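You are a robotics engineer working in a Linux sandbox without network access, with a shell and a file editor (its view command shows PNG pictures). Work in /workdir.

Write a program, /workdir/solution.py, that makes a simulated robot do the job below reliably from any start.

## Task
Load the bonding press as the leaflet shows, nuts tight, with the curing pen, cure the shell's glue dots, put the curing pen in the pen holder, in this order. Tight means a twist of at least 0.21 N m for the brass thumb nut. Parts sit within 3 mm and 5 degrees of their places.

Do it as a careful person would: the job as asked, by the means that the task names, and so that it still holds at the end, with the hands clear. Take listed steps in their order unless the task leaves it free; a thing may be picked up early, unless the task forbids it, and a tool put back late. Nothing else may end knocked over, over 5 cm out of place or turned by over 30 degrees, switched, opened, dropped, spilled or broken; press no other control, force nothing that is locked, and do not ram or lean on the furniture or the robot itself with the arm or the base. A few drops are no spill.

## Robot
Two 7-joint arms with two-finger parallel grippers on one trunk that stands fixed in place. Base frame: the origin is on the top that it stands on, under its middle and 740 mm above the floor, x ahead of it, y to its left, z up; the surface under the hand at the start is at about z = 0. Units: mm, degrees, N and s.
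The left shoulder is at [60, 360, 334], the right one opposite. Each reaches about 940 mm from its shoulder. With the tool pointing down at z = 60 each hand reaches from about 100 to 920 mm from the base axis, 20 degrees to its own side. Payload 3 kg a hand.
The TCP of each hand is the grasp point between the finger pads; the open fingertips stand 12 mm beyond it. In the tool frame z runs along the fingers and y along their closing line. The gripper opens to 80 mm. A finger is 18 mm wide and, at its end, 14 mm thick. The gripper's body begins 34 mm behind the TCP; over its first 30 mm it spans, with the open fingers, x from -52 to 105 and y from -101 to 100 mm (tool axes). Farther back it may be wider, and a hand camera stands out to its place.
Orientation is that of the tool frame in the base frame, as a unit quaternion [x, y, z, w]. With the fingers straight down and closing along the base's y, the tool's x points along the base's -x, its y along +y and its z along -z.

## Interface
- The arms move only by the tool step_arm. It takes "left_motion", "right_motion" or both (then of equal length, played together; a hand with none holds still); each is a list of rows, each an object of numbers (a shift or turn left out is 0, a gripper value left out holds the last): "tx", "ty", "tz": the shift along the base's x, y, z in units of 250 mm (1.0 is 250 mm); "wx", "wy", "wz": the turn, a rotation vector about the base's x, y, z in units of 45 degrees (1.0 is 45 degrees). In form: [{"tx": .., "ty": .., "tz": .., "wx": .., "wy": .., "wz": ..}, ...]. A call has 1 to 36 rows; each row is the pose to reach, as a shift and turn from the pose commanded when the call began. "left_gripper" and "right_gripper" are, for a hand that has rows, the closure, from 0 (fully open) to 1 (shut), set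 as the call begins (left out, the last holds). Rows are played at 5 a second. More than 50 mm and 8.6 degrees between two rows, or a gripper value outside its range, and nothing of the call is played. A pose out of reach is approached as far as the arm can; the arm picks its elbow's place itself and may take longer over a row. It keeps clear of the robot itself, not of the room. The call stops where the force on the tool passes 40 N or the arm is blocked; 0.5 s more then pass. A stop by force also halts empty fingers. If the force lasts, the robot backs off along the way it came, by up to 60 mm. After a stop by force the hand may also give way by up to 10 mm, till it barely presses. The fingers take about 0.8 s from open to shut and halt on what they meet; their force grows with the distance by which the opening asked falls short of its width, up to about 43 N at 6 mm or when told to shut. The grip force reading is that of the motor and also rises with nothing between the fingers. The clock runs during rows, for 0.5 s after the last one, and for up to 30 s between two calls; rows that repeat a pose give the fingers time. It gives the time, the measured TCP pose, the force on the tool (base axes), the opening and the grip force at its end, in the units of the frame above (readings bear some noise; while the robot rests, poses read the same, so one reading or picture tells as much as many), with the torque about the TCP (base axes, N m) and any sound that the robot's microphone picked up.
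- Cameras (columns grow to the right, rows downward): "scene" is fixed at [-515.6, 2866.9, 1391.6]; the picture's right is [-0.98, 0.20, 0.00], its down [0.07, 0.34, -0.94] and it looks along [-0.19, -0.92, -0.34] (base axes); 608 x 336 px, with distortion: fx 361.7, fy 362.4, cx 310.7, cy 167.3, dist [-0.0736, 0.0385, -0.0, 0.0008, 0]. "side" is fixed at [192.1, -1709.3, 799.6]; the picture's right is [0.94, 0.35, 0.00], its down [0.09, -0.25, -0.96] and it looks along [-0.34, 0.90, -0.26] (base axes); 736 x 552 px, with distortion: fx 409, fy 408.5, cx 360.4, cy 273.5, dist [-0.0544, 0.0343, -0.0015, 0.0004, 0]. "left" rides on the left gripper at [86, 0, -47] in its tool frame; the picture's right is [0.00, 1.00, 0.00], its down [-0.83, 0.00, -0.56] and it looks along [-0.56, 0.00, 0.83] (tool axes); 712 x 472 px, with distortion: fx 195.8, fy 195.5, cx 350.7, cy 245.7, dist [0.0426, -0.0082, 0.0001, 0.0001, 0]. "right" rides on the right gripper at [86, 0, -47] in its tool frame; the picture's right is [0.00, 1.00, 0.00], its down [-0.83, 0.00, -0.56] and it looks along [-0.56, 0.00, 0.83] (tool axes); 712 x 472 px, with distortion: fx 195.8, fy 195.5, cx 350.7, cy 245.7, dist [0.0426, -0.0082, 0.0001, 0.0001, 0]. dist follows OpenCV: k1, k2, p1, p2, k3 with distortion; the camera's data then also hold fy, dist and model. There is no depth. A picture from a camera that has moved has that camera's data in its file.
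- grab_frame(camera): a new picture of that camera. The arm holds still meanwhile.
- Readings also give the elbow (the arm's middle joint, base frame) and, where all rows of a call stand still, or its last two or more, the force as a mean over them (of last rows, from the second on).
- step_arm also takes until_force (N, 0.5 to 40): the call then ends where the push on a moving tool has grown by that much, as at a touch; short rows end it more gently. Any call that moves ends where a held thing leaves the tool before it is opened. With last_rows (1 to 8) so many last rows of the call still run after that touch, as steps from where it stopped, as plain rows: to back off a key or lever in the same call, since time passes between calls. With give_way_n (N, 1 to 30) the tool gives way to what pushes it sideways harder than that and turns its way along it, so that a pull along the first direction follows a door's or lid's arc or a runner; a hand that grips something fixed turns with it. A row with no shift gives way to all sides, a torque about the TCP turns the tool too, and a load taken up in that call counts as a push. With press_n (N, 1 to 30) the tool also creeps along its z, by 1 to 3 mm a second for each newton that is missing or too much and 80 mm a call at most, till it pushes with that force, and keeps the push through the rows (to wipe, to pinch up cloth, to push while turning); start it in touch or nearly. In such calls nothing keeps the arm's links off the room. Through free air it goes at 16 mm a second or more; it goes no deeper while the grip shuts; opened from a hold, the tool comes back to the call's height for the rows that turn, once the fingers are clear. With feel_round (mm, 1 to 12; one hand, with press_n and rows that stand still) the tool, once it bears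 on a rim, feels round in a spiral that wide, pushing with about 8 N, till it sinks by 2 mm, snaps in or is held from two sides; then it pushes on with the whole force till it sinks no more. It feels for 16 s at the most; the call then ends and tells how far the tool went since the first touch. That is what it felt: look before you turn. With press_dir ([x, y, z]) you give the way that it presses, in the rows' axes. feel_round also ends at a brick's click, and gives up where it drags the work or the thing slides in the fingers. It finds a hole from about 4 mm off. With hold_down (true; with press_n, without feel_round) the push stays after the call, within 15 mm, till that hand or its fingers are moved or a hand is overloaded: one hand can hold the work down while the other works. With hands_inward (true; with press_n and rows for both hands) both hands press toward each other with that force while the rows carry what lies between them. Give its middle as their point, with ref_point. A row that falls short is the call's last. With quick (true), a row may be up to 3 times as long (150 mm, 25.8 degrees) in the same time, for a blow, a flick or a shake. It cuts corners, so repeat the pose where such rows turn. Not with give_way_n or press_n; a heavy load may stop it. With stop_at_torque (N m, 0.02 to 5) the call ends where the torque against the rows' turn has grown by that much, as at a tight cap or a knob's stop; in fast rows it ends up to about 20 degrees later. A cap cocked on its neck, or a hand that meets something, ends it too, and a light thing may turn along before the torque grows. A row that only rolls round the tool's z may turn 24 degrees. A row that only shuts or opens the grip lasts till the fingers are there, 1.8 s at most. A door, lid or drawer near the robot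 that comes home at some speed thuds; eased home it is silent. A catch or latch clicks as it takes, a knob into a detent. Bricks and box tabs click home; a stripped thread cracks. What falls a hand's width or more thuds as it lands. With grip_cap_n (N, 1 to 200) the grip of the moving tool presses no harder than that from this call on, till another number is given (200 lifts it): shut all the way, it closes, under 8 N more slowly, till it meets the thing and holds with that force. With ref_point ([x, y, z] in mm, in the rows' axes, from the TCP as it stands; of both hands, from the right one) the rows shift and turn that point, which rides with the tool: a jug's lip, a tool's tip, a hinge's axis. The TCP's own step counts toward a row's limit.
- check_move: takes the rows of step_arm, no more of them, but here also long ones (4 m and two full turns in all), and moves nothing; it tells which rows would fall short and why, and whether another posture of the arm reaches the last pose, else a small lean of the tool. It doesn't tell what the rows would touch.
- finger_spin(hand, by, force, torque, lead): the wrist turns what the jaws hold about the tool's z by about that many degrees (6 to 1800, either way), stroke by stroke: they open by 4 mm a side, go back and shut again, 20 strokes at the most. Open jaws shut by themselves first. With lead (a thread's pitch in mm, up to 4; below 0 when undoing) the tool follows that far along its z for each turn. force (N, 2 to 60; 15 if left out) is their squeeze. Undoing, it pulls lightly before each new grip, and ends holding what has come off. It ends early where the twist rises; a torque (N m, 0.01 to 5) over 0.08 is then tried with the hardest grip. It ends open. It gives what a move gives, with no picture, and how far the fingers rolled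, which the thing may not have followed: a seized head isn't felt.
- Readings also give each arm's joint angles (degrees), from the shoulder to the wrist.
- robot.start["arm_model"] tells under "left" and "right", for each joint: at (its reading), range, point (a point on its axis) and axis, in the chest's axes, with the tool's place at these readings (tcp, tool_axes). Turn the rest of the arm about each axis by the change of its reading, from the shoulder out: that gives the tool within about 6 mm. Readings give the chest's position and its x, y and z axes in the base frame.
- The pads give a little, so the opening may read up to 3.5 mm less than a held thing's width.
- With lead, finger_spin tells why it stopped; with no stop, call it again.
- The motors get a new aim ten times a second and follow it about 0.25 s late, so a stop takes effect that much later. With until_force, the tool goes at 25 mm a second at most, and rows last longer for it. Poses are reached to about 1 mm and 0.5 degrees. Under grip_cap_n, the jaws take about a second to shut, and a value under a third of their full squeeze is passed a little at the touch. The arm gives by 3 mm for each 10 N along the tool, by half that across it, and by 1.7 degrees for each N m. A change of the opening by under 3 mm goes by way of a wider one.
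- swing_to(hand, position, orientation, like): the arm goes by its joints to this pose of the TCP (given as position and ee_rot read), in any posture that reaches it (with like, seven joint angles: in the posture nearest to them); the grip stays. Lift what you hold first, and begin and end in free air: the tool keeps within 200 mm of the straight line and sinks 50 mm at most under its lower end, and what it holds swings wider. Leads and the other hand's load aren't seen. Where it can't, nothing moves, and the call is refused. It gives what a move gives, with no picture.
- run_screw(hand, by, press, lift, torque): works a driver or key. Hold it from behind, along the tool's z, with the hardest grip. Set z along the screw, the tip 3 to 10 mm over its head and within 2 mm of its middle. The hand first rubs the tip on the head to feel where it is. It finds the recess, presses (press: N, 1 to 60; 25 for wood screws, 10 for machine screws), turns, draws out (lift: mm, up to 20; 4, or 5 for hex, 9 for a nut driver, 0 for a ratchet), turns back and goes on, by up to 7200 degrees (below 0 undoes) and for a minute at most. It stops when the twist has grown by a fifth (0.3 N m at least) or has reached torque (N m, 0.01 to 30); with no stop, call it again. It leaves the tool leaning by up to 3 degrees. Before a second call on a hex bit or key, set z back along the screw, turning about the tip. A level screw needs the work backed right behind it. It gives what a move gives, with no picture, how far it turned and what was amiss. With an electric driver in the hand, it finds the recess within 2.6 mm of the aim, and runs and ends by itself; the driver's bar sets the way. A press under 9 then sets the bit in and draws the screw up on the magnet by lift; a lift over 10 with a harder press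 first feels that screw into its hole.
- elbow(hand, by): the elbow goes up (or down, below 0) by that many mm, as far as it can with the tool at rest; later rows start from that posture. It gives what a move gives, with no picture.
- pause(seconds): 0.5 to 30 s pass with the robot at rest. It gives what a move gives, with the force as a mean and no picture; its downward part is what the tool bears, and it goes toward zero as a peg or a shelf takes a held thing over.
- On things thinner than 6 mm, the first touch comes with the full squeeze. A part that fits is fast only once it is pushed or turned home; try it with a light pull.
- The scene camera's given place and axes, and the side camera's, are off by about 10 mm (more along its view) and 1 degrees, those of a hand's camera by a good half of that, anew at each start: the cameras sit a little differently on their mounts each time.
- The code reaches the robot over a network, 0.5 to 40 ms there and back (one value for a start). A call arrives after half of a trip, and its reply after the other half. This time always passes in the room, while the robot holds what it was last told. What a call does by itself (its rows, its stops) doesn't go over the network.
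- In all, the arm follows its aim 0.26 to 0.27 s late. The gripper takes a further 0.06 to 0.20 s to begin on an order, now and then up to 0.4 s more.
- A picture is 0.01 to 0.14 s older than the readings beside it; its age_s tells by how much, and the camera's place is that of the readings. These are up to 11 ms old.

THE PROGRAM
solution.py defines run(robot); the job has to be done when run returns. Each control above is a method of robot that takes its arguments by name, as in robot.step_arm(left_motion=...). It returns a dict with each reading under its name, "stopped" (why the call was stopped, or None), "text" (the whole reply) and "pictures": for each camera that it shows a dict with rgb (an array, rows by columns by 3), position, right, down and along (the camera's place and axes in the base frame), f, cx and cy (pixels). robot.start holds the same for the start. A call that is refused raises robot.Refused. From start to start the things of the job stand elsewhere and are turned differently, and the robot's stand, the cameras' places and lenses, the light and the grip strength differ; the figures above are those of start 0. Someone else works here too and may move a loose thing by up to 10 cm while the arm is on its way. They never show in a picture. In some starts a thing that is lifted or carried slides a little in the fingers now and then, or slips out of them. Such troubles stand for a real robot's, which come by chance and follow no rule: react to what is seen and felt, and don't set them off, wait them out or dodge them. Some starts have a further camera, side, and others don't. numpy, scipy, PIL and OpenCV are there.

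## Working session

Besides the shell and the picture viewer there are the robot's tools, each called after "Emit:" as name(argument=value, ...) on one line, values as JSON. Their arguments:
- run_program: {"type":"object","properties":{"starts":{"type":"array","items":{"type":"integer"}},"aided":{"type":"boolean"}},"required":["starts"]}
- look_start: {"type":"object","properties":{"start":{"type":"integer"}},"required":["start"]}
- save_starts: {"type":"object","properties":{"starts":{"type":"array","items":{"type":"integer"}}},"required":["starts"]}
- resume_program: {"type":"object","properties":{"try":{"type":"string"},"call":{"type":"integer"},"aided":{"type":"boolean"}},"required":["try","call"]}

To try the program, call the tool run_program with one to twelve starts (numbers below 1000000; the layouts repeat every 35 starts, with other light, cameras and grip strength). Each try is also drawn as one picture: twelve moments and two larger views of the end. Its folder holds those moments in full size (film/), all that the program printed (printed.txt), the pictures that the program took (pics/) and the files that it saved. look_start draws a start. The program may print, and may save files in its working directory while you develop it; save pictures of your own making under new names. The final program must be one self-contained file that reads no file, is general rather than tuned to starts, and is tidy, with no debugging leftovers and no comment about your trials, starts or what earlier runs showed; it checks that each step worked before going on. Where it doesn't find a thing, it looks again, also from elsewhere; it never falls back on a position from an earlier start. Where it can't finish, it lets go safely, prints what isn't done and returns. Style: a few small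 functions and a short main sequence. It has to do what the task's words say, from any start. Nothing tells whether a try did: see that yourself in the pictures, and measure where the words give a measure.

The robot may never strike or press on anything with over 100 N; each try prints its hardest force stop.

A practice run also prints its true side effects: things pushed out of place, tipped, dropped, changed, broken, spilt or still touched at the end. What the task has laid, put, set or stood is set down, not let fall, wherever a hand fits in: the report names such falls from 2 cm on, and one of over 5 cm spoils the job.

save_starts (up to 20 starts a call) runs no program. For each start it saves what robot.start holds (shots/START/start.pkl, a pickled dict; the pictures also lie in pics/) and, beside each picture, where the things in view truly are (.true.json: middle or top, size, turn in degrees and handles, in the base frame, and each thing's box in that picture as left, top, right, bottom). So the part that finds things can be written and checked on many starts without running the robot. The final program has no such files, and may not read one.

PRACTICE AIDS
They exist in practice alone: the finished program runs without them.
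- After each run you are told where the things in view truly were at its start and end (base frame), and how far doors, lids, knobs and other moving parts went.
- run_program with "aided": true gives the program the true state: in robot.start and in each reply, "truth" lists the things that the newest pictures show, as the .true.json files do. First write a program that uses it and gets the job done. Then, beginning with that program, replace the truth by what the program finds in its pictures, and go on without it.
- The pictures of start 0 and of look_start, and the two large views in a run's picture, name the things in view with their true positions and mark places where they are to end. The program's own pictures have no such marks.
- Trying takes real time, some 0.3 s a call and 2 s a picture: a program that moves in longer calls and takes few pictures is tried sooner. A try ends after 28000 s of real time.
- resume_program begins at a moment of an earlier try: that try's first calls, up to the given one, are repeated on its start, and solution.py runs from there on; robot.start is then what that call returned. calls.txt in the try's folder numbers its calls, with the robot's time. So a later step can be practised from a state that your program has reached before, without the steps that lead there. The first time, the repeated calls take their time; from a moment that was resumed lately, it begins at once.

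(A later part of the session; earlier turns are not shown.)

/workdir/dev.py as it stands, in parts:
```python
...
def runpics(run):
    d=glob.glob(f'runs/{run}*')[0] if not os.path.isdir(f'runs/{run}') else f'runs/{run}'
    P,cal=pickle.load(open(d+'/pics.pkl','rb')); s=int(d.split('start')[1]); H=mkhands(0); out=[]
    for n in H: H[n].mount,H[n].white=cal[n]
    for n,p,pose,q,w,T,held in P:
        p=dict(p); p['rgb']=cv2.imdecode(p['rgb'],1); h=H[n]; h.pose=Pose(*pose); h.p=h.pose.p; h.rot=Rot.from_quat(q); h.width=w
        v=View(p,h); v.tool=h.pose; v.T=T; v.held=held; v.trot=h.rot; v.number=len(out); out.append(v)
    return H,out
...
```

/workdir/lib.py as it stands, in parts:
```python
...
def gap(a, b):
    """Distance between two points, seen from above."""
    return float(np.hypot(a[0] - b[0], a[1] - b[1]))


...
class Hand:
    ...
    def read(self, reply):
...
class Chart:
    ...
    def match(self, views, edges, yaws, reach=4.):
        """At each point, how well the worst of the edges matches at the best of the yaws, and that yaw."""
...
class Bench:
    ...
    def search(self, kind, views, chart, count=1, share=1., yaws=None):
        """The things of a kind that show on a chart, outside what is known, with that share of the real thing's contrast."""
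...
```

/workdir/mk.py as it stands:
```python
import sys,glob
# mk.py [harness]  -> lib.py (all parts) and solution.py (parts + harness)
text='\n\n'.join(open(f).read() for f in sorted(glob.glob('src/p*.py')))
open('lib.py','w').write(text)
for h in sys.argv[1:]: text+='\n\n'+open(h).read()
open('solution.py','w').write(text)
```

```bash
cd /workdir && ./lg 046_start86 " 662  FORCED" 200 | grep -v -- '-> \[\] ' | head -34; echo; ./lg 046_start89 " 11[0-9][0-9] load pressure" 200 | grep -v -- '-> \[\] ' | head -50
```

```text
  662  FORCED pressure plate (274.5,-149.3,169.6 y-109 l-0)
  662  !! load the pressure plate slipped out of the fingers
  663 find_near pressure plate [ 274.5 -149.3  169.6]
  672   -> <plate [ 282.4 -158.9   81. ] y81.2 s0.02 m0.00> off [ 7.3 -8.6  0. ] TRUE[288.0, -177.0, 106.0] y99.0 t4 z[78.0, 135.0]
  681   -> [<plate [ 288.2 -178.4   81. ] y98.9 s0.59 m0.24>] 
  696   -> [<plate [ 288.  -178.1   81. ] y98.8 s0.49 m0.29>] 
  696  ->  KNOWN pressure_plate<plate [ 288.  -178.1   81. ] y98.8 s0.49 m0.29> TRUE ((288.0, -177.0, 106.0), 99.0, 4, (78.0, 135.0))
  696 load pressure plate
  696  choose <plate [ 288.  -178.1   81. ] y98.8 s0.49 m0.29> [<plate [ 275.1 -150.3   81. ] y90.0>] []
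  696   -> [l w52 (288.0,-178.1,119.0 y-111 l0)->(275.1,-150.3,119.0 y-120 l-0)] 
  699    ->  <plate [ 287.5 -178.4   81. ] y98.4 s0.49 m0.29>TRUE[288.0, -177.0, 106.0] y99.0 t4 z[78.0, 135.0]
  713   ->  width 31.6 force 21.2
  715    ->  #89 w31.6 held [ 0.5 -0.  38.3] centre [ 273.4 -149.9  153.1] TRUE[274.0, -149.0, 156.0] y89.0 t1 z[131.0, 180.0]
  722   STOP l (274.1,-150.6,138.4 y-119 l-0) F [0.4, 0.3, -4.5] 8 :  
  722    ->  #90 w31.6 held [ 0.5 -0.  38.3] centre [ 274.2 -150.4  122.6] TRUE[274.0, -150.0, 125.0] y89.0 t1 z[101.0, 150.0]
  727   STOP l (275.3,-148.3,121.4 y-117 l-0) F [0.0, -0.7, -3.3] 5  sank
  727    ->  #91 w31.6 held [ 0.5 -0.  38.3] centre [ 275.5 -148.1  105.6] TRUE[275.0, -149.0, 108.0] y90.0 t7 z[74.0, 142.0]
  727   -> False (275.3,-148.3,121.4 y-117 l-0) F[0.0, -0.7, -3.3]
  729    ->  #92 w31.6 held [ 0.5 -0.  38.3] centre [ 275.  -147.8  153.1] TRUE[275.0, -148.0, 155.0] y90.0 t7 z[121.0, 190.0]
  735   STOP l (275.6,-149.8,145.3 y-119 l-1) F [-0.1, -0.4, -3.7] 5 :  
  735    ->  #93 w31.4 held [ 0.5 -0.  38.3] centre [ 275.6 -149.6  129.5] TRUE[276.0, -150.0, 132.0] y88.0 t3 z[104.0, 160.0]
  738   STOP l (275.0,-153.1,131.9 y-119 l0) F [-0.4, -5.0, -4.3] 5  sank
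  738    ->  #94 w31.4 held [ 0.5 -0.  36.4] centre [ 275.  -152.6  118. ] TRUE[276.0, -151.0, 118.0] y88.0 t6 z[86.0, 151.0]
  738   -> False (275.0,-153.1,131.9 y-119 l0) F[-0.4, -5.0, -4.3]
  740    ->  #95 w31.4 held [ 0.5 -0.  36.4] centre [ 275.8 -152.6  153.9] TRUE[277.0, -151.0, 155.0] y89.0 t6 z[122.0, 187.0]
  747   STOP l (275.1,-152.3,134.4 y-119 l-0) F [0.2, -4.2, -3.6] 9 :  
  747    ->  #96 w31.4 held [ 0.5 -0.  36.4] centre [ 275.3 -152.1  120.5] TRUE[276.0, -150.0, 121.0] y88.0 t6 z[89.0, 153.0]
  752   STOP l (275.6,-155.3,126.9 y-120 l2) F [0.5, -3.4, -2.7] 5  sank
  752    ->  #97 w31.4 held [ 0.6 -0.1 34.8] centre [ 275.7 -154.4  114.6] TRUE[277.0, -153.0, 114.0] y88.0 t10 z[74.0, 153.0]
  752   -> False (275.6,-155.3,126.9 y-120 l2) F[0.5, -3.4, -2.7]
  753  !! load the pressure plate would not go into its place
  753 put_back left
  755    ->  #98 w31.4 held [ 0.6 -0.1 34.8] centre [ 287.8 -179.1  153.6] TRUE[289.0, -177.0, 152.0] y97.0 t8 z[116.0, 188.0]
  761   STOP l (287.0,-178.2,121.5 y-110 l-0) F [-0.3, -3.1, -3.3] 3 :  

 1127 load pressure plate
 1127  choose <plate [ 252.1 -413.3    0. ] y87.5 s0.54 m0.60> [<plate [ 224.9 -100.1   81. ] y90.0>] []
 1127  bring_out <plate [ 252.1 -413.3    0. ] y87.5 s0.54 m0.60>
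 1127   move_aside <plate [ 252.1 -413.3    0. ] y87.5 s0.54 m0.60> pressure plate [ ]
 1127    choose <plate [ 252.1 -413.3    0. ] y87.5 s0.54 m0.60> [<plate [410.  419.9   0. ] y150.0>] [ ]
 1153     -> [r w44 (252.1,-413.3,38.0 y68 l60)->(510.0,319.9,38.0 y-170 l60)] 
 1159      ->  <plate [ 252. -413.    0.] y87.5 s0.54 m0.60>TRUE[252.0, -413.0, 23.0] y-92.0 t0 z[0.0, 45.0]
 1166     STOP r (251.8,-412.1,40.3 y67 l60) F [0.6, -0.9, 3.0] 5 :  
 1169     find_near pressure plate [ 252. -413.    0.]
 1180       -> [<plate [ 252. -413.    0.] y87.5 s0.62 m0.63> <plate [ 256.2 -323.     0. ] y87.2 s0.29 m0.32>] 
 1203       -> [<plate [ 251.8 -413.3    0. ] y87.5 s0.61 m0.45> <plate [ 255.3 -323.3    0. ] y88.0 s0.33 m0.24>] 
 1203      ->  KNOWN pressure_plate<plate [ 251.8 -413.3    0. ] y87.5 s0.61 m0.45> TRUE ((252.0, -413.0, 23.0), -92.0, 0, (0.0, 45.0))
 1203     !! take the fingers did not get hold of the pressure plate
 1203    !! move_aside the fingers did not get hold of the pressure plate
 1203   !! bring_out the fingers did not get hold of the pressure plate
 1203  !! load the fingers did not get hold of the pressure plate
 1203 load pressure plate
 1203  choose <plate [ 251.8 -413.3    0. ] y87.5 s0.61 m0.45> [<plate [ 224.9 -100.1   81. ] y90.0>] []
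 1203  bring_out <plate [ 251.8 -413.3    0. ] y87.5 s0.61 m0.45>
 1203   move_aside <plate [ 251.8 -413.3    0. ] y87.5 s0.61 m0.45> pressure plate [ ]
 1203    choose <plate [ 251.8 -413.3    0. ] y87.5 s0.61 m0.45> [<plate [410.  419.9   0. ] y150.0>] [ ]
 1230     -> [r w44 (251.8,-413.3,38.0 y68 l60)->(370.0,19.9,38.0 y100 l60)] 
 1235      ->  <plate [ 251.9 -413.1    0. ] y87.5 s0.61 m0.45>TRUE[252.0, -413.0, 23.0] y-92.0 t0 z[0.0, 45.0]
 1249     ->  width 32.0 force 23.0
 1255      ->  #127 w32.0 held [-31.    0.   18.1] centre [370.4  19.7  79.1] TRUE[370.0, 22.0, 79.0] y-60.0 t4 z[49.0, 109.0]
 1262     STOP r (370.6,19.9,38.9 y100 l60) F [0.3, 0.5, -2.7] 4 :  
 1262      ->  #128 w32.0 held [-31.    0.   18.1] centre [370.6  19.7  25.5] TRUE[370.0, 22.0, 25.0] y-60.0 t4 z[-4.0, 55.0]
 1262      ->  #129 w32.0 held [-31.    0.   18.1] centre [370.6  19.7  25.5] TRUE[370.0, 22.0, 25.0] y-60.0 t4 z[-4.0, 55.0]
 1262     -> False (370.6,19.9,38.9 y100 l60) F[0.3, 0.5, -2.7]
 1264      ->  #130 w32.0 held [-31.    0.   18.1] centre [371.   19.   79.5] TRUE[371.0, 21.0, 79.0] y-60.0 t4 z[50.0, 109.0]
 1270     STOP r (369.5,18.9,38.6 y100 l60) F [-0.2, 0.5, -4.4] 4 :  
 1270      ->  #131 w32.0 held [-31.    0.   18.1] centre [369.5  18.8  25.2] TRUE[369.0, 21.0, 25.0] y-60.0 t4 z[-4.0, 54.0]
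 1270      ->  #132 w32.0 held [-31.    0.   18.1] centre [369.5  18.8  25.2] TRUE[369.0, 21.0, 25.0] y-60.0 t4 z[-4.0, 54.0]
 1270     -> False (369.5,18.9,38.6 y100 l60) F[-0.2, 0.5, -4.4]
 1272      ->  #133 w32.0 held [-31.    0.   18.1] centre [367.2  19.5  80.6] TRUE[367.0, 22.0, 80.0] y-60.0 t4 z[50.0, 110.0]
 1279     STOP r (369.5,19.3,38.8 y100 l60) F [-0.6, 0.1, -4.0] 4 :  
 1279      ->  #134 w32.0 held [-31.    0.   18.1] centre [369.5  19.2  25.4] TRUE[369.0, 21.0, 25.0] y-60.0 t4 z[-4.0, 55.0]
 1279      ->  #135 w32.0 held [-31.    0.   18.1] centre [369.5  19.2  25.4] TRUE[369.0, 21.0, 25.0] y-60.0 t4 z[-4.0, 55.0]
 1279     -> False (369.5,19.3,38.8 y100 l60) F[-0.6, 0.1, -4.0]
 1281    !! move_aside the pressure plate would not go into its place
 1281   !! bring_out the pressure plate would not go into its place
 1281  !! load the pressure plate would not go into its place
 1281 put_back right
 1287    ->  #136 w32.0 held [-31.    0.   18.1] centre [ 251.  -412.5   72.2] TRUE[252.0, -410.0, 72.0] y-93.0 t4 z[42.0, 102.0]
 1293   STOP r (252.6,-414.0,38.7 y68 l60) F [-0.6, -0.4, -3.9] 4 :  
 1293    ->  #137 w32.0 held [-31.    0.   18.1] centre [ 252.5 -414.2   25.3] TRUE[253.0, -412.0, 25.0] y-92.0 t4 z[-4.0, 55.0]
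 1293    ->  #138 w32.0 held [-31.    0.   18.1] centre [ 252.5 -414.2   25.3] TRUE[253.0, -412.0, 25.0] y-92.0 t4 z[-4.0, 55.0]
 1293   -> False (252.6,-414.0,38.7 y68 l60) F[-0.6, -0.4, -3.9]
 1295    ->  #139 w32.0 held [-31.    0.   18.1] centre [ 253.1 -412.9   71.5] TRUE[254.0, -411.0, 72.0] y-92.0 t4 z[42.0, 101.0]
 1301   STOP r (252.2,-412.6,38.6 y67 l60) F [0.3, -0.2, -4.2] 4 :  
```

```bash
cd /workdir && ./lg 046_start88 "FORCED pressure" 200 | grep -v -- '-> \[\] ' | grep -v "choose\|bring_out\|move_aside\| load " | head -44; echo; ./lg 046_start82 "FORCED curing" 200 | grep -v -- '-> \[\] ' | head -30
```

```text
  787  FORCED pressure plate (326.8,-171.5,160.8 y62 l10)
  788 find_near pressure plate [ 326.8 -171.5  160.8]
  797   -> [<plate [ 313.5 -222.2    0. ] y21.5 s0.64 m0.54> <plate [ 229.8 -255.2    0. ] y21.7 s0.39 m0.25>] 
  810   -> [<plate [ 314.  -221.8    0. ] y21.5 s0.75 m0.46> <plate [ 230.3 -254.7    0. ] y21.5 s0.76 m0.25>] 
  810  ->  KNOWN pressure_plate<plate [ 230.3 -254.7    0. ] y21.5 s0.76 m0.25> TRUE ((314.0, -222.0, 23.0), -158.0, 0, (0.0, 45.0))
  821   -> [l w52 (230.3,-254.7,38.0 y2 l30)->(274.6,49.7,119.0 y-110 l30)] 
  832    ->  <plate [ 229.8 -255.2    0. ] y21.5 s0.76 m0.25>TRUE[314.0, -222.0, 23.0] y-158.0 t0 z[0.0, 45.0]
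  845   find_near pressure plate [ 229.8 -255.2    0. ]
  872     -> [<plate [ 313.6 -222.2    0. ] y21.5 s0.55 m0.50> <plate [ 230.  -255.1    0. ] y21.5 s0.29 m0.25>] 
  884     -> [<plate [ 313.8 -221.8    0. ] y21.5 s0.74 m0.48> <plate [ 230.1 -254.8    0. ] y21.5 s0.80 m0.25>] 
  884    ->  KNOWN pressure_plate<plate [ 230.1 -254.8    0. ] y21.5 s0.80 m0.25> TRUE ((314.0, -222.0, 23.0), -158.0, 0, (0.0, 45.0))
  884   !! take the fingers did not get hold of the pressure plate
  894   -> [l w52 (230.1,-254.8,38.0 y2 l30)->(274.6,49.7,119.0 y-110 l30)] 
  905    ->  <plate [ 230.1 -255.2    0. ] y21.5 s0.80 m0.25>TRUE[314.0, -222.0, 23.0] y-158.0 t0 z[0.0, 45.0]
  922   find_near pressure plate [ 230.1 -255.2    0. ]
  949     -> [<plate [ 313.6 -222.2    0. ] y21.5 s0.54 m0.50> <plate [ 229.9 -255.     0. ] y21.4 s0.28 m0.24>] 
  961     -> [<plate [ 314.  -221.7    0. ] y21.4 s0.74 m0.47> <plate [ 230.1 -254.5    0. ] y21.4 s0.81 m0.26>] 
  961    ->  KNOWN pressure_plate<plate [ 230.1 -254.5    0. ] y21.4 s0.81 m0.26> TRUE ((314.0, -222.0, 23.0), -158.0, 0, (0.0, 45.0))
  961   !! take the fingers did not get hold of the pressure plate
  970   -> [l w52 (230.1,-254.5,38.0 y111 l30)->(274.6,49.7,119.0 y-0 l30)] 
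  982    ->  <plate [ 230.5 -255.     0. ] y21.5 s0.81 m0.26>TRUE[314.0, -222.0, 23.0] y-158.0 t0 z[0.0, 45.0]
  999   find_near pressure plate [ 230.5 -255.     0. ]
 1027     -> [<plate [ 313.7 -222.     0. ] y21.5 s0.55 m0.55> <plate [ 230. -255.    0.] y21.5 s0.29 m0.27>] 
 1039     -> [<plate [ 314.  -221.7    0. ] y21.4 s0.74 m0.46> <plate [ 230.3 -254.7    0. ] y21.7 s0.79 m0.25>] 
 1039    ->  KNOWN pressure_plate<plate [ 230.3 -254.7    0. ] y21.7 s0.79 m0.25> TRUE ((314.0, -222.0, 23.0), -158.0, 0, (0.0, 45.0))
 1039   !! take the fingers did not get hold of the pressure plate
 1049   -> [l w52 (230.3,-254.7,38.0 y102 l30)->(274.6,49.7,119.0 y-10 l30)] 
 1062    ->  <plate [ 230.3 -255.1    0. ] y21.4 s0.79 m0.25>TRUE[314.0, -222.0, 23.0] y-158.0 t0 z[0.0, 45.0]
 1078   find_near pressure plate [ 230.3 -255.1    0. ]
 1106     -> [<plate [ 313.7 -222.2    0. ] y21.5 s0.52 m0.49> <plate [ 230.  -255.2    0. ] y21.7 s0.27 m0.24>] 
 1119     -> [<plate [ 314.  -221.9    0. ] y21.4 s0.73 m0.46> <plate [ 230.3 -254.9    0. ] y21.7 s0.78 m0.23>] 
 1119    ->  KNOWN pressure_plate<plate [ 230.3 -254.9    0. ] y21.7 s0.78 m0.23> TRUE ((314.0, -222.0, 23.0), -158.0, 0, (0.0, 45.0))
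 1119   !! take the fingers did not get hold of the pressure plate
 1128   -> [l w52 (230.3,-254.9,38.0 y-28 l30)->(274.6,49.7,119.0 y-140 l30)] 
 1139    ->  <plate [ 230.1 -255.2    0. ] y21.4 s0.78 m0.23>TRUE[314.0, -222.0, 23.0] y-158.0 t0 z[0.0, 45.0]
 1155   find_near pressure plate [ 230.1 -255.2    0. ]
 1181     -> [<plate [ 313.8 -222.     0. ] y21.5 s0.55 m0.51> <plate [ 229.9 -254.8    0. ] y21.4 s0.29 m0.25>] 
 1193     -> [<plate [ 313.9 -221.7    0. ] y21.4 s0.74 m0.48> <plate [ 230.3 -254.6    0. ] y21.5 s0.79 m0.25>] 
 1193    ->  KNOWN pressure_plate<plate [ 230.3 -254.6    0. ] y21.5 s0.79 m0.25> TRUE ((314.0, -222.0, 23.0), -158.0, 0, (0.0, 45.0))
 1193   !! take the fingers did not get hold of the pressure plate
 1203   -> [l w52 (230.3,-254.6,38.0 y-28 l30)->(274.6,49.7,119.0 y-140 l30)] 
 1214    ->  <plate [ 229.9 -255.     0. ] y21.5 s0.79 m0.25>TRUE[314.0, -222.0, 23.0] y-158.0 t0 z[0.0, 45.0]
 1231   find_near pressure plate [ 229.9 -255.     0. ]
 1257     -> [<plate [ 313.7 -222.2    0. ] y21.5 s0.55 m0.52> <plate [ 230.  -255.3    0. ] y21.7 s0.29 m0.25>] 

 1556  FORCED curing pen (340.1,-220.1,186.7 y70 l10)
 1556  !! cure the curing pen slipped out of the fingers
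 1557 find_near curing pen [ 340.1 -220.1  186.7]
 1567   -> <pen [ 340.6 -220.     6. ] s0.72 m0.00> off [0.6 0.  0. ] TRUE[341.0, -220.0, 67.0] y-91.0 t0 z[6.0, 128.0]
 1567  ->  KNOWN curing_pen<pen [ 340. -220.    6.] s0.78 m0.00>P TRUE ((341.0, -220.0, 67.0), -91.0, 0, (6.0, 128.0))
 1567 choose <pen [ 340. -220.    6.] s0.78 m0.00> [<pen [ 340. -220.    6.] s0.78 m0.00>] []
 1567  -> [r w40 (340.0,-220.0,117.0 y70 l10)->(340.0,-220.0,117.0 y60 l10)] 
 1567 cure
 1567  load curing pen
 1567   choose <pen [ 340. -220.    6.] s0.78 m0.00> [<pen [ 340. -220.    6.] s0.78 m0.00>] []
 1567    -> [r w40 (340.0,-220.0,117.0 y70 l10)->(340.0,-220.0,117.0 y60 l10)] 
 1573     ->  <pen [ 340.2 -220.2    6. ] s0.78 m0.00>TRUE[341.0, -220.0, 67.0] y-91.0 t0 z[6.0, 128.0]
 1584    ->  width 17.1 force 38.2
 1586     ->  #169 w17.1 held [-18.8  -0.  109. ] centre [ 340.  -219.3  136.3] TRUE[341.0, -219.0, 137.0] y-101.0 t0 z[76.0, 198.0]
 1593    STOP r (340.3,-219.1,116.5 y60 l10) F [-0.3, 0.2, 0.7] 25 :  
 1593    -> True (340.3,-219.1,116.5 y60 l10) F[-0.3, 0.2, 0.7]
 1596    -> <pen [ 340.1 -219.8    6. ] s0.73 m0.00> off [0.1 0.1 0. ] TRUE[340.0, -220.0, 67.0] y-101.0 t0 z[6.0, 128.0]
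 1605 END 1800
```

```bash
cd /workdir && ls runs/046_start81 runs/046_start81/* | head -30; grep -l "slipped" runs/04[0-5]*/printed.txt; cat runs/046_start81/printed.txt | tail -8
```

```text
runs/046_start81/calls.txt
runs/046_start81/film.png
runs/046_start81/log.txt
runs/046_start81/pics.pkl
runs/046_start81/printed.txt
runs/046_start81/prof.txt
runs/046_start81/shots.pkl
runs/046_start81/solution.py

runs/046_start81:
calls.txt
film
film.png
log.txt
pics
pics.pkl
printed.txt
prof.txt
shots.pkl
solution.py

runs/046_start81/film:
00_0s.png
01_51s.png
02_129s.png
03_220s.png
04_345s.png
05_535s.png
06_740s.png
07_983s.png
runs/040_start48/printed.txt
runs/045_start72/printed.txt
runs/045_start73/printed.txt
Again: the pressure plate would not go into its place
Again: the pressure plate would not go into its place
Again: the pressure plate would not go into its place
Again: the pressure plate would not go into its place
Again: the pressure plate would not go into its place
Again: the pressure plate would not go into its place
Again: the pressure plate would not go into its place
Stopped, since it kept going wrong. Not done: loading the pressure plate, tightening the nuts, curing the glue dots and putting the pen back
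```

```bash
cd /workdir && for s in 85 87; do echo == $s; ./lg 046_start$s FORCED 210 | grep -v -- '-> \[\] ' | grep -i "FORCED\|KNOWN\|!! load\|!! cure\|limit" | head -28; done
```

```text
== 85
  177  FORCED pin (311.3,-17.9,119.3 y-60 l10)
  177  !! load the pin slipped out of the fingers
  219  ->  KNOWN fallen_pin<pin [310.5   4.5  64. ] y86.3 s0.64 m3.02> TRUE ((310.0, 5.0, 71.0), 1.0, 90, (62.0, 80.0))
  292     ->  KNOWN fallen_pin<pin [491.8 377.8   0. ] y34.5 s0.36 m1.22> TRUE ((492.0, 378.0, 7.0), -58.0, 90, (-3.0, 17.0))
  292  !! load the fallen pin is not where it was
  344   ->  KNOWN locating_pin<pin [311.5 -14.   54. ]>P TRUE ((312.0, -14.0, 70.0), 148.0, 0, (54.0, 85.0))
  373  FORCED pin (311.0,-84.4,117.7 y-105 l-0)
  373  !! load the pin slipped out of the fingers
  434  ->  KNOWN fallen_pin<pin [465.5 -84.3   0. ] y25.1 s0.43 m1.29> TRUE ((465.0, -84.0, 7.0), 115.0, 90, (-3.0, 17.0))
  512     ->  KNOWN fallen_pin<pin [489.8 377.8   0. ] y-31.4 s0.43 m1.33> TRUE ((489.0, 378.0, 7.0), 60.0, 90, (-3.0, 17.0))
  512  !! load the fallen pin is not where it was
  562   ->  KNOWN locating_pin<pin [311.5 -86.   54. ]>P TRUE ((312.0, -86.0, 70.0), -121.0, 0, (54.0, 85.0))
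  626  FORCED shell (276.4,-50.7,124.0 y-90 l10)
  626  !! load the shell slipped out of the fingers
  638  ->  KNOWN shell<shell [275. -50.  64.] y90.0>P TRUE ((275.0, -50.0, 71.0), 90.0, 0, (64.0, 77.0))
  655  FORCED shell (275.8,-50.4,125.4 y-89 l10)
  655  !! load the shell slipped out of the fingers
  668  ->  KNOWN shell<shell [275. -50.  64.] y90.0>P TRUE ((275.0, -50.0, 71.0), 91.0, 0, (64.0, 77.0))
  740  FORCED display (277.3,-50.3,118.1 y90 l-0)
  740  !! load the display slipped out of the fingers
  752  ->  KNOWN display<display [275. -50.  67.] y90.0>P TRUE ((274.0, -51.0, 72.0), -91.0, 0, (67.0, 76.0))
  816    ->  KNOWN glass<glass [358.1 204.5   0.6] y89.5 s0.40 m0.48> TRUE ((358.0, 204.0, 2.0), -91.0, 0, (0.0, 4.0))
  904   ->  KNOWN glass<glass [275. -50.  77.] y90.0>P TRUE ((276.0, -50.0, 79.0), -89.0, 0, (77.0, 81.0))
  970 FORCED thumb nut (274.6,-128.2,156.8 y-120 l0)
  982  ->  KNOWN thumb_nut<nut [ 275. -128.  106.]>P TRUE ((275.0, -128.0, 113.0), 156.0, 0, (106.0, 120.0))
 1118  !! cure the curing pen slipped out of the fingers
 1141  ->  KNOWN  TRUE ((385.0, -413.0, 67.0), -94.0, 13, (5.0, 129.0))
 1256   !! load no curing pen is to be found
== 87
  213  FORCED pin (258.4,-17.2,115.6 y136 l10)
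  213  !! load the pin slipped out of the fingers
  292  ->  KNOWN locating_pin<pin [ 96.8 208.5   0. ] s0.44 m0.34> TRUE ((275.0, -24.0, 80.0), -36.0, 0, (64.0, 95.0)) ((96.0, 210.0, 16.0), 109.0, 0, (0.0, 31.0))
  594      ->  KNOWN locating_pin<pin [311.9 -85.9  54. ]>P TRUE ((312.0, -85.0, 70.0), -158.0, 0, (54.0, 85.0)) ((275.0, -24.0, 80.0), -36.0, 0, (64.0, 95.0))
  594  !! load the fingers did not get hold of the fallen pin
  763  !! load no pin is to be found
```

```bash
cd /workdir && ./lg 046_start85 " cure$" 210 | grep -v -- '-> \[\] ' | head -40;  grep -n "holder\|<pen" runs/046_start85/log.txt | head -5; ./lg 046_start87 "FORCED" 210 | grep -v -- '-> \[\] ' | head -16
```

```text
 1099 cure
 1099  load curing pen
 1099  choose <pen [ 390.  -420.1    6. ] s0.72 m0.00> [<pen [256.  -95.  108.7]>] []
 1099   -> [r w40 (390.0,-420.1,117.0 y30 l0)->(256.0,-95.0,219.7 y90 l-0)] 
 1104    ->  <pen [ 389.6 -419.9    6. ] s0.72 m0.00>TRUE[390.0, -420.0, 67.0] y-90.0 t0 z[6.0, 128.0]
 1118   STOP r (388.7,-417.7,162.6 y30 l-0) F [-0.2, 0.9, -0.5] 8 : the held thing left the tool 
 1118   !! take the curing pen slipped out of the fingers
 1118  !! cure the curing pen slipped out of the fingers
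 1120 find_near curing pen [ 388.7 -417.7  162.6]
 1130   -> <pen [ 379.5 -402.5    6. ] s0.58 m0.00> off [-10.5  17.6   0. ] TRUE[385.0, -413.0, 67.0] y-94.0 t13 z[5.0, 129.0]
 1141  ->  KNOWN  TRUE ((385.0, -413.0, 67.0), -94.0, 13, (5.0, 129.0))
 1141 cure
 1141  load curing pen
 1141   survey [[60 300 25] [30 400 10] [5 500 5] [-20 270 30] [-30 470 5] [-60 400 15]]
 1194    -> [#141 #142 #143 #144 #145 #146] 
 1194   survey [[45 330 20] [18 480 15] [0 330 20] [-14 480 15] [-45 520 15] [-40 330 20]]
 1256    -> [#155 #156 #157 #158 #159 #160] 
 1256   !! load no curing pen is to be found
 1256  !! cure no curing pen is to be found
 1271 END 1556
9:   95   -> [<pen [ 389.7 -419.9    0. ] s0.65 m0.65>] 
25:<holder [ 390.  -420.1    0. ] y0.0>
26:<pen [ 390.  -420.1    6. ] s0.72 m0.00>
519: 1099  choose <pen [ 390.  -420.1    6. ] s0.72 m0.00> [<pen [256.  -95.  108.7]>] []
522: 1104   recheck <pen [ 390.  -420.1    6. ] s0.72 m0.00> #134
  213  FORCED pin (258.4,-17.2,115.6 y136 l10)
  213  !! load the pin slipped out of the fingers
  214 find_near pin [258.4 -17.2 115.6]
  226   -> <pin [247.6 -14.2  54. ] s0.39 m0.00> off [ 8.8 -0.2  0. ] TRUE[275.0, -24.0, 80.0] y-36.0 t0 z[64.0, 95.0]
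  226   -> <pin [311.4 -19.5  54. ] s0.37 m0.00> off [-0.4 -5.6  0. ] TRUE[275.0, -24.0, 80.0] y-36.0 t0 z[64.0, 95.0]
  226   -> <pin [310.4 -75.6  54. ] s0.38 m0.00> off [-1.5 10.3  0. ] TRUE[275.0, -24.0, 80.0] y-36.0 t0 z[64.0, 95.0]
  226   -> <pin [242.5 -83.   54. ] s0.43 m0.00> off [3.6 3.  0. ] TRUE[275.0, -24.0, 80.0] y-36.0 t0 z[64.0, 95.0]
  237   -> [<pin [ 331.5 -117.2   64. ] s0.29 m0.24>] 
  237   -> [<pin [ 431.8 -175.6    0. ] y22.1 s0.22 m0.51> <pin [218.5  45.8   0. ] y-74.3 s0.20 m0.54>] 
  237   -> [<pin [ 332.8 -128.2   64. ] s0.19 m0.24>] 
  292  ->  KNOWN locating_pin<pin [ 96.8 208.5   0. ] s0.44 m0.34> TRUE ((275.0, -24.0, 80.0), -36.0, 0, (64.0, 95.0)) ((96.0, 210.0, 16.0), 109.0, 0, (0.0, 31.0))
  292 load pin
  292  choose <pin [156.8 -28.2   0. ] s0.82 m0.89> [<pin [238.8 -14.   54. ]>] [  ]
  292   -> [r w30 (156.8,-28.2,24.0 y170 l10)->(238.8,-14.0,78.0 y-180 l10)] 
  306    ->  <pin [157.1 -27.7   0. ] s0.82 m0.89>TRUE[156.0, -28.0, 16.0] y-69.0 t0 z[0.0, 31.0]
  321   ->  width 12.8 force 41.6
```

```bash
cd /workdir && python mk.py && python -u - <<'E'
from dev import *
for run,p in (('046_start85',(238,-14)),('046_start86',(238,-186))):
    H,V=runpics(run); last=None
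    for v in V:
        ts=[t for t in v.T if t['name']=='locating pin' and gap(t['centre'],p)<12]
        s=[(t['centre'],t['tilt'],t['foot_top_z']) for t in ts]
        if s and s!=last: print(run,v.number,s,v.held and v.held[0]); last=s
E
```

```text
046_start85 23 [([236.0, -16.0, 112.0], 0, [96.0, 127.0])] locating pin
046_start85 24 [([239.0, -14.0, 70.0], 0, [54.0, 85.0])] None
046_start85 87 [([238.0, -14.0, 70.0], 0, [54.0, 85.0])] None
046_start85 109 [([235.0, -13.0, 73.0], 17, [56.0, 91.0])] None
046_start86 33 [([239.0, -187.0, 108.0], 0, [92.0, 123.0])] locating pin
046_start86 34 [([239.0, -187.0, 79.0], 0, [63.0, 94.0])] locating pin
046_start86 35 [([239.0, -186.0, 70.0], 0, [54.0, 85.0])] None
046_start86 55 [([238.0, -186.0, 70.0], 0, [54.0, 85.0])] None
046_start86 78 [([237.0, -186.0, 72.0], 11, [55.0, 89.0])] None
```

```bash
cd /workdir && grep -n "#10[6-9]\|#11[01]" runs/046_start85/log.txt | head; ./lg 046_start85 " 8[0-9][0-9] .*take\| 816 " 200 | grep -v -- '-> \[\] ' | head -40; echo; ./lg 046_start86 " 606 " 200 | grep -v -- '-> \[\] ' | head -20
```

```text
428:  823   recheck <glass [358.1 204.5   0.6] y89.5 s0.40 m0.48> #106
433:  841    ->  #107 w57.2 held [-0.6 -0.  13.7] centre [274.9 -48.7 114.2] TRUE[275.0, -48.0, 114.0] y-91.0 t0 z[112.0, 116.0]
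436:  848    ->  #108 w57.2 held [-0.6 -0.  13.7] centre [275.2 -50.   81.5] TRUE[275.0, -49.0, 81.0] y-90.0 t0 z[79.0, 84.0]
438:  870  measure_at <glass [275. -50.  77.] y90.0> [#109]
441:  880   measure_at <glass [275. -50.  77.] y90.0> [#110 #111 #112]
  816     -> [<glass [358.1 204.5   0.6] y89.5 s0.40 m0.48>] 
  816    ->  KNOWN glass<glass [358.1 204.5   0.6] y89.5 s0.40 m0.48> TRUE ((358.0, 204.0, 2.0), -91.0, 0, (0.0, 4.0))
  816   -> True 
  816  choose <glass [358.1 204.5   0.6] y89.5 s0.40 m0.48> [<glass [275. -50.  77.] y90.0>] [ ]
  816   -> [l w76 (358.1,204.5,13.4 y-90 l0)->(275.0,-50.0,89.8 y-90 l-0)] 
  823    ->  <glass [358.1 204.6   0.6] y89.5 s0.40 m0.48>TRUE[358.0, 204.0, 2.0] y-91.0 t0 z[0.0, 4.0]
  838   ->  width 57.2 force 21.4
  841    ->  #107 w57.2 held [-0.6 -0.  13.7] centre [274.9 -48.7 114.2] TRUE[275.0, -48.0, 114.0] y-91.0 t0 z[112.0, 116.0]
  848   STOP l (275.2,-49.5,93.2 y-90 l0) F [-1.0, -0.9, -0.1] 6 :  
  848    ->  #108 w57.2 held [-0.6 -0.  13.7] centre [275.2 -50.   81.5] TRUE[275.0, -49.0, 81.0] y-90.0 t0 z[79.0, 84.0]
  865   -> True (269.3,-49.9,89.9 y-90 l0) F[9.2, -8.8, 3.5]
  870   -> <glass [270.7 -50.1  77. ] y90.5 s0.31 m0.00> off [-4.2 -0.1  0. ] TRUE[271.0, -50.0, 79.0] y-89.0 t0 z[77.0, 81.0]
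  870  find_near glass [275. -50.  77.]
  880    -> <glass [270.8 -49.8  77. ] y90.7 s0.37 m0.00> off [-4.1  0.2  0. ] TRUE[271.0, -50.0, 79.0] y-89.0 t0 z[77.0, 81.0]
  880   slide <glass [270.8 -49.8  77. ] y90.7 s0.37 m0.00> [ 5.1 -0.2  0. ]
  889    STOP l (281.4,-49.6,93.2 y-179 l-0) F [-0.4, 0.1, 0.3] 10 :  
  892    -> True 
  904    -> <glass [276.3 -49.6  77. ] y91.3 s0.34 m0.00> off [1.3 0.4 0. ] TRUE[276.0, -50.0, 79.0] y-89.0 t0 z[77.0, 81.0]
  904   ->  KNOWN glass<glass [275. -50.  77.] y90.0>P TRUE ((276.0, -50.0, 79.0), -89.0, 0, (77.0, 81.0))
  904  check_pins
  908 load pressure plate
  908  choose <plate [ 306.6 -259.7    0. ] y146.0 s0.42 m0.57> [<plate [275. -50.  81.] y90.0>] []
  908   -> [l w52 (306.6,-259.7,38.0 y-54 l0)->(275.0,-50.0,119.0 y-110 l-0)] 
  911    ->  <plate [ 306.8 -260.2    0. ] y146.0 s0.42 m0.57>TRUE[307.0, -260.0, 23.0] y146.0 t0 z[0.0, 45.0]
  924   ->  width 32.0 force 21.8
  927    ->  #118 w32.0 held [ 0.5 -0.  37.9] centre [275.6 -52.  153.9] TRUE[276.0, -51.0, 154.0] y90.0 t0 z[131.0, 177.0]
  934   STOP l (274.1,-50.1,140.7 y-110 l0) F [0.0, 0.3, -4.7] 7 :  
  934    ->  #119 w32.0 held [ 0.5 -0.  37.9] centre [274.3 -49.5 125.3] TRUE[274.0, -49.0, 125.0] y90.0 t0 z[103.0, 148.0]
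  940   STOP l (273.8,-50.3,118.9 y-110 l0) F [0.1, -0.1, -2.1] 5  sank
  940   -> True (273.8,-50.3,118.9 y-110 l0) F[0.1, -0.1, -2.1]
  943   -> <plate [274.2 -49.8  81. ] y90.0 s0.59 m0.00> off [-0.8  0.2  0. ] TRUE[274.0, -49.0, 103.0] y90.0 t0 z[81.0, 126.0]
  943  check_pins
  946 choose <nut [ 485.  -207.1    0. ] s0.57 m0.72> [<nut [275.  28. 106.]>] [ ]
  946  -> [l w46 (485.0,-207.1,16.0 y-10 l0)->(275.0,-128.0,122.0 y-120 l-0)] 
  950   ->  <nut [ 485.2 -207.     0. ] s0.57 m0.72>TRUE[486.0, -207.0, 7.0] y-95.0 t0 z[0.0, 14.0]
  963  ->  width 27.3 force 21.9
  970 FORCED thumb nut (274.6,-128.2,156.8 y-120 l0)
  971 find_near thumb nut [ 274.6 -128.2  156.8]
  982   -> <nut [267.6  34.  106. ] s0.00 m0.00> off [-7.3  6.   0. ] TRUE[275.0, -128.0, 113.0] y156.0 t0 z[106.0, 120.0]
  982   -> <nut [ 275.2 -127.6  106. ] s0.73 m0.00> off [0.2 0.4 0. ] TRUE[275.0, -128.0, 113.0] y156.0 t0 z[106.0, 120.0]

  606     -> [<glass [544.6 116.    0.2] y79.0 t0.7 s0.40 m0.45>] 
  606    ->  KNOWN glass<glass [544.6 116.    0.2] y79.0 t0.7 s0.40 m0.45> TRUE ((545.0, 116.0, 2.0), -101.0, 0, (0.0, 4.0))
  606   -> True 
  606  choose <glass [544.6 116.    0.2] y79.0 t0.7 s0.40 m0.45> [<glass [ 275.1 -150.3   77. ] y90.0>] [ ]
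  606   -> [l w76 (544.5,116.1,13.0 y-101 l0)->(275.1,-150.1,89.8 y-90 l-0)] 
  613    ->  <glass [545.  115.5   0.2] y79.1 t0.7 s0.40 m0.45>TRUE[545.0, 116.0, 2.0] y-101.0 t0 z[0.0, 4.0]
  624   ->  width 57.3 force 20.8
  627    ->  #74 w57.3 held [-0.   0.  13.2] centre [ 275.  -150.6  113.3] TRUE[275.0, -150.0, 113.0] y-90.0 t0 z[110.0, 115.0]
  634   STOP l (274.9,-151.0,90.6 y-90 l-0) F [0.1, 0.9, 1.2] 6 :  
  634   -> True (274.9,-151.0,90.6 y-90 l-0) F[0.1, 0.9, 1.2]
  637   -> <glass [ 274.2 -151.1   77. ] y89.5 s0.30 m0.00> off [-0.9 -0.9  0. ] TRUE[275.0, -150.0, 79.0] y-90.0 t0 z[77.0, 81.0]
  637  check_pins
  639 load pressure plate
  639  choose <plate [ 378.9 -317.8    0. ] y97.7 s0.32 m0.57> [<plate [ 275.1 -150.3   81. ] y90.0>] []
  639   -> [l w52 (378.9,-317.8,38.0 y-102 l0)->(275.1,-150.3,119.0 y-110 l-0)] 
  643    ->  <plate [ 379.  -317.9    0. ] y97.8 s0.32 m0.57>TRUE[379.0, -317.0, 23.0] y98.0 t0 z[0.0, 45.0]
  657   ->  width 32.0 force 21.2
  662  FORCED pressure plate (274.5,-149.3,169.6 y-109 l-0)
  662  !! load the pressure plate slipped out of the fingers
  663 find_near pressure plate [ 274.5 -149.3  169.6]
```

```bash
cd /workdir && python - <<'E'
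import glob,re,collections
C=collections.defaultdict(list)
for f in sorted(glob.glob('runs/04[0-6]_*/log.txt'))+sorted(glob.glob('runs/03[5-9]_*/log.txt')):
    L=open(f).read().split('\n'); i=0
    while i<len(L):
        m=re.match(r' *(\d+) +lower (\w+) <(\w+) \[(.*?)\]',L[i])
        if m:
            z=float(m[4].split()[2]); j=i+1; stops=[]; ind=len(L[i])-len(L[i][5:].lstrip())
            while j<len(L) and not re.search(r'-> (True|False) \(|!! lower',L[j]):
                if 'STOP' in L[j]: stops.append(L[j])
                j+=1
            if z>3 and j<len(L):
                n=sum('#' in l for l in L[i:j]); t=int(L[j].split()[0])-int(m[1])
                C[m[3]].append((f.split('/')[1],m[1],n,t,'True' in L[j],re.search(r'\((.*?) y',L[j]+'(? y')[1],m[4], re.findall(r'F\[.*',L[j])))
            i=j
        i+=1
for k,v in C.items():
    print(k,len(v),'first go',sum(x[2]==1 and x[4] for x in v),'fails',sum(not x[4] for x in v))
    for x in v:
        if x[2]>1 and x[0] not in('046_start86',): print('   ',*x)
E
```

```text
pin 137 first go 81 fails 3
    045_start70 194 2 8 True 311.6,86.4,77.9 311.4  86.4  54.  ['F[0.0, 0.0, 0.0]']
    045_start70 282 2 13 True 239.4,14.0,78.9 238.4  14.4  54.  ['F[1.8, -1.0, 1.0]']
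    045_start71 324 3 20 False 311.2,9.6,100.6 311.4  13.8  54.  ['F[-5.3, -1.3, 7.3]']
    045_start71 345 2 21 True 311.5,16.3,96.7 311.4  13.8  54.  ['F[-4.0, 1.7, 9.4]']
    045_start71 394 2 13 True 237.7,14.1,78.1 238.4  13.8  54.  ['F[0.7, 0.7, 0.2]']
    045_start73 146 2 14 True 240.0,-12.2,78.9 238.3 -13.8  54.  ['F[-1.7, -1.1, 1.1]']
    045_start75 146 2 8 True 238.4,84.8,79.1 238.6  85.7  54.  ['F[-0.3, 0.7, -0.1]']
    045_start76 215 2 19 True 240.0,14.5,77.4 238.6  14.1  54.  ['F[-1.6, -1.6, 0.3]']
    045_start77 352 2 11 True 238.0,-14.2,78.0 238.1 -14.1  54.  ['F[0.5, -0.6, 0.9]']
    045_start77 396 2 13 True 312.3,-15.0,81.4 311.1 -14.1  54.  ['F[0.0, -0.6, 0.7]']
    045_start77 443 2 13 True 312.1,-86.6,78.5 311.1 -86.1  54.  ['F[-1.2, 0.4, -0.7]']
    045_start78 352 2 8 True 238.7,64.0,77.8 238.6  64.1  54.  ['F[-0.1, -0.8, 0.3]']
    045_start79 142 2 12 True 310.9,13.3,77.7 311.6  13.3  54.  ['F[-0.1, 0.2, -0.2]']
    045_start79 180 2 13 True 311.9,84.2,77.6 311.6  85.3  54.  ['F[0.5, 1.1, 2.3]']
    045_start79 222 2 9 True 239.1,13.7,77.8 238.6  13.3  54.  ['F[0.4, 0.2, -0.3]']
    045_start91 342 2 23 True 188.3,135.6,77.6 188.4 136.1  54.  ['F[-0.1, -0.8, 0.4]']
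    045_start91 496 2 12 True 189.1,65.8,77.7 188.4  64.1  54.  ['F[-1.1, 0.3, 2.2]']
    046_start80 140 2 10 True 312.1,86.2,78.2 311.6  86.   54.  ['F[-0.4, -1.1, 0.4]']
    046_start80 256 2 12 True 312.4,15.6,78.3 311.6  14.   54.  ['F[0.1, 0.3, 0.5]']
    046_start81 427 2 12 True 187.8,-36.3,77.7 188.6 -36.2  54.  ['F[0.9, 0.4, 0.2]']
    046_start82 197 2 13 True 266.2,116.4,78.4 261.5 114.2  54.  ['F[0.1, 0.9, 1.2]']
    046_start82 265 2 9 True 186.9,115.2,78.7 188.5 114.1  54.  ['F[-0.6, -0.2, 0.3]']
    046_start83 388 2 14 True 309.9,-88.0,78.5 311.5 -85.9  54.  ['F[0.5, 0.6, 0.2]']
    046_start84 209 2 13 True 311.6,-86.4,77.9 311.9 -85.9  54.  ['F[-0.3, 1.6, 2.6]']
    046_start84 423 2 8 True 240.3,-86.3,78.8 238.9 -85.9  54.  ['F[-0.3, 1.3, -0.1]']
    046_start85 532 2 14 True 323.3,-86.7,81.5 311.5 -86.   54.  ['F[-0.3, -0.1, 1.5]']
    046_start88 137 2 10 True 311.5,87.4,77.7 311.1  85.6  54.  ['F[0.2, 0.9, 1.1]']
    046_start88 177 2 15 True 311.9,14.6,78.6 311.1  13.6  54.  ['F[1.5, 0.2, 1.5]']
    046_start88 285 2 9 True 238.0,14.4,78.7 238.1  13.7  54.  ['F[0.0, 0.4, 0.8]']
    046_start89 418 2 15 True 188.0,-63.8,78.7 188.4 -64.1  54.  ['F[1.2, -1.0, -0.2]']
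    046_start89 520 2 12 True 269.3,-129.6,81.4  261.5 -136.1   54.  ['F[-0.5, -0.3, 0.8]']
    038_start35 208 2 13 True 239.6,85.3,77.9 238.3  86.5  54.  ['F[-0.6, -0.3, 0.0]']
    038_start35 247 2 9 True 238.6,14.3,77.7 238.3  14.5  54.  ['F[-0.6, -0.6, 0.5]']
    038_start35 279 2 13 True 311.3,12.7,79.6 311.3  14.5  54.  ['F[-0.4, -0.1, 1.5]']
    038_start37 246 2 12 True 310.0,-87.0,77.5 311.6 -86.4  54.  ['F[-0.4, 0.8, -0.1]']
    038_start37 283 2 13 True 312.7,-15.1,77.6 311.6 -14.4  54.  ['F[-2.6, 0.4, 1.6]']
    038_start37 336 2 9 True 238.9,-86.2,78.0 238.6 -86.4  54.  ['F[0.2, 0.7, 2.3]']
    038_start38 142 2 12 True 239.3,-13.5,78.4 238.3 -14.1  54.  ['F[-0.8, -0.7, 0.7]']
    038_start38 215 2 14 True 237.7,-85.0,78.9 238.3 -86.1  54.  ['F[-0.5, -0.3, 3.1]']
    038_start38 255 3 23 False 315.5,-14.2,87.7 311.3 -14.1  54.  ['F[-0.5, -1.8, 7.9]']
    038_start38 279 3 23 False 314.5,-14.3,87.8 311.3 -14.1  54.  ['F[-0.2, -0.6, 6.1]']
    038_start38 303 2 20 True 314.0,-17.6,81.4 311.3 -14.1  54.  ['F[0.7, -4.6, -0.7]']
    038_start39 170 2 12 True 212.5,15.5,78.7 211.2  14.4  54.  ['F[-0.3, -0.3, 1.6]']
    038_start40 249 2 13 True 312.3,85.6,77.1 311.4  85.9  54.  ['F[-1.3, 0.5, 0.2]']
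    038_start41 172 2 12 True 310.1,88.3,78.1 311.4  86.3  54.  ['F[0.8, -0.5, -0.1]']
    038_start44 142 2 14 True 238.9,85.1,78.0 238.9  86.1  54.  ['F[0.0, 0.6, 0.3]']
    038_start56 312 2 18 True 261.4,64.6,78.0 261.4  63.8  54.  ['F[-0.7, -1.6, -0.1]']
    039_start36 193 2 13 True 239.0,13.9,78.1 238.5  14.3  54.  ['F[0.1, 0.6, -0.2]']
    039_start38 224 2 13 True 240.8,-13.6,77.9 238.3 -14.   54.  ['F[-0.5, 0.7, 0.5]']
    039_start38 415 2 24 True 321.4,-14.1,78.9 311.3 -14.   54.  ['F[3.9, -2.5, 6.5]']
    039_start38 548 2 16 True 238.0,-86.0,77.9 238.3 -86.   54.  ['F[1.9, -0.4, 0.0]']
    039_start40 190 2 14 True 239.9,85.5,78.1 238.5  85.7  54.  ['F[-0.3, 1.0, -0.3]']
    039_start40 230 2 9 True 312.1,14.8,78.7 311.5  13.7  54.  ['F[0.0, -0.8, 1.4]']
    039_start40 265 2 13 True 312.8,84.5,78.2 311.5  85.7  54.  ['F[0.0, 0.0, 0.1]']
shell 30 first go 25 fails 0
    045_start75 282 2 13 True 276.0,50.1,80.4 275.1  49.8  64.  ['F[-1.8, 1.1, 1.5]']
    045_start79 296 2 10 True 275.0,49.4,79.2 275.1  49.3  64.  ['F[0.2, -0.3, 1.6]']
    045_start91 579 2 9 True 224.7,101.2,84.9 224.9 100.1  64.  ['F[0.7, -1.3, 0.1]']
    038_start35 360 2 15 True 274.7,50.2,80.0 274.8  50.5  64.  ['F[0.0, 1.3, 0.3]']
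display 26 first go 26 fails 0
glass 29 first go 25 fails 0
    046_start80 770 2 24 True 275.8,49.6,89.1 275.1  50.   77.  ['F[1.7, 4.2, 6.0]']
    046_start85 841 2 24 True 269.3,-49.9,89.9 275. -50.  77. ['F[9.2, -8.8, 3.5]']
    046_start89 1107 2 14 True 226.8,-100.2,90.2  224.9 -100.1   77.  ['F[-0.9, 0.8, -0.4]']
    039_start44 439 2 24 True 271.2,51.2,90.4 275.4  50.2  77.  ['F[6.6, -12.9, 8.7]']
plate 68 first go 11 fails 42
    045_start73 648 2 12 True 275.5,-50.1,118.7 274.8 -49.8  81.  ['F[-0.4, 1.6, -2.9]']
    045_start75 406 2 13 True 274.2,49.8,118.4 275.1  49.8  81.  ['F[1.2, -0.8, -2.2]']
    045_start79 544 2 17 True 275.8,49.8,119.3 275.1  49.3  81.  ['F[-0.7, 1.1, -2.0]']
    046_start82 1012 2 14 True 225.1,149.4,119.4 225.  150.2  81.  ['F[-0.1, 0.7, -2.2]']
    046_start83 880 2 26 True 274.9,-49.6,118.8 275.  -49.9  81.  ['F[1.0, 0.1, 1.5]']
    046_start85 927 2 13 True 273.8,-50.3,118.9 275. -50.  81. ['F[0.1, -0.1, -2.1]']
    046_start88 1952 2 25 True 275.0,51.5,119.1 274.6  49.7  81.  ['F[-0.5, -5.6, 7.3]']
    038_start35 570 2 25 True 274.1,49.8,118.7 274.8  50.5  81.  ['F[8.2, -0.7, 1.4]']
    038_start37 564 2 13 True 275.4,-49.5,118.5 275.1 -50.4  81.  ['F[0.0, 0.1, -3.6]']
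    038_start38 545 2 11 True 276.0,-50.1,119.3 274.8 -50.1  81.  ['F[0.4, 0.6, -2.6]']
    038_start40 403 2 10 True 275.0,50.3,118.9 274.9  49.9  81.  ['F[0.1, 1.3, -2.3]']
    038_start41 532 2 14 True 275.4,49.1,118.5 274.9  50.3  81.  ['F[-0.8, 0.6, -2.4]']
    039_start36 400 2 13 True 276.0,50.7,118.9 275.   50.3  81.  ['F[-0.6, -0.2, -1.9]']
    039_start40 425 2 12 True 274.5,50.4,119.1 275.   49.7  81.  ['F[-0.6, 0.0, -2.7]']
    039_start44 543 2 11 True 274.5,49.9,118.6 275.4  50.2  81.  ['F[-1.0, 1.3, -2.0]']
nut 52 first go 28 fails 0
    045_start70 793 2 19 True 274.2,129.1,120.7 274.9 128.4 106.  ['F[0.3, 0.6, 0.0]']
    045_start72 535 2 11 True 275.7,27.1,122.9 275.1  28.3 106.  ['F[-0.8, 0.4, -0.5]']
    045_start75 446 2 12 True 275.2,-27.4,120.7 275.1 -28.2 106.  ['F[0.1, -0.1, 0.8]']
    045_start75 567 2 11 True 274.8,128.3,120.9 275.1 127.8 106.  ['F[-0.8, 0.1, 0.9]']
    045_start76 590 2 13 True 275.7,-26.6,121.9 275.1 -27.9 106.  ['F[0.0, -0.9, -0.4]']
    045_start76 703 2 11 True 274.4,128.4,121.1 275.2 128.1 106.  ['F[-0.8, -0.9, 0.3]']
    045_start78 779 2 13 True 275.5,177.2,121.9 275.  178.1 106.  ['F[-0.7, 2.3, 0.9]']
    046_start80 1247 2 17 True 275.3,-27.3,122.2 275.1 -28.  106.  ['F[0.0, 0.2, 0.8]']
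    046_start82 1436 2 12 True 225.2,227.8,121.0 225.  228.2 106.  ['F[1.0, -0.3, 1.2]']
    046_start83 1072 2 13 True 275.6,-127.4,122.3  275.  -127.9  106.  ['F[-0.9, 0.8, 0.5]']
    046_start84 1041 2 11 True 274.0,26.6,124.1 275.3  28.1 106.  ['F[0.3, -0.6, 0.9]']
    046_start85 1001 2 12 True 275.5,-127.4,122.5  275. -128.  106. ['F[0.2, 0.6, 1.2]']
    046_start85 1070 2 11 True 274.5,28.9,122.4 275.  28. 106. ['F[-0.3, 0.3, -0.9]']
    046_start88 2001 2 13 True 275.2,127.3,122.4 274.7 127.7 106.  ['F[0.2, -0.1, 1.1]']
    046_start88 2105 2 13 True 275.4,-27.5,122.0 274.5 -28.3 106.  ['F[1.6, -1.2, -0.3]']
    038_start35 749 2 9 True 275.1,127.9,123.4 274.8 128.5 106.  ['F[0.2, 0.5, 0.7]']
    038_start37 604 2 12 True 275.5,26.8,121.7 275.1  27.6 106.  ['F[-0.9, 0.0, 0.5]']
    038_start41 568 2 12 True 275.3,-27.4,121.8 274.9 -27.7 106.  ['F[0.3, -1.0, 0.5]']
    038_start44 534 2 24 True 275.6,127.0,121.8 275.5 128.1 106.  ['F[1.8, -8.1, 8.4]']
    038_start44 652 2 13 True 275.1,-28.2,122.4 275.4 -27.9 106.  ['F[-0.3, 0.6, 0.4]']
    039_start38 920 2 12 True 275.1,29.1,121.8 274.9  28.  106.  ['F[-0.3, 0.2, 0.6]']
    039_start38 1040 2 8 True 274.9,-128.1,121.3  274.8 -128.   106.  ['F[0.0, -0.5, 1.6]']
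    039_start40 463 2 17 True 274.7,-28.8,122.5 275.  -28.3 106.  ['F[-0.6, -0.9, 1.2]']
    039_start44 691 2 13 True 275.1,-28.0,122.2 275.4 -27.8 106.  ['F[0.1, 0.7, -0.1]']
pen 15 first go 15 fails 0
```

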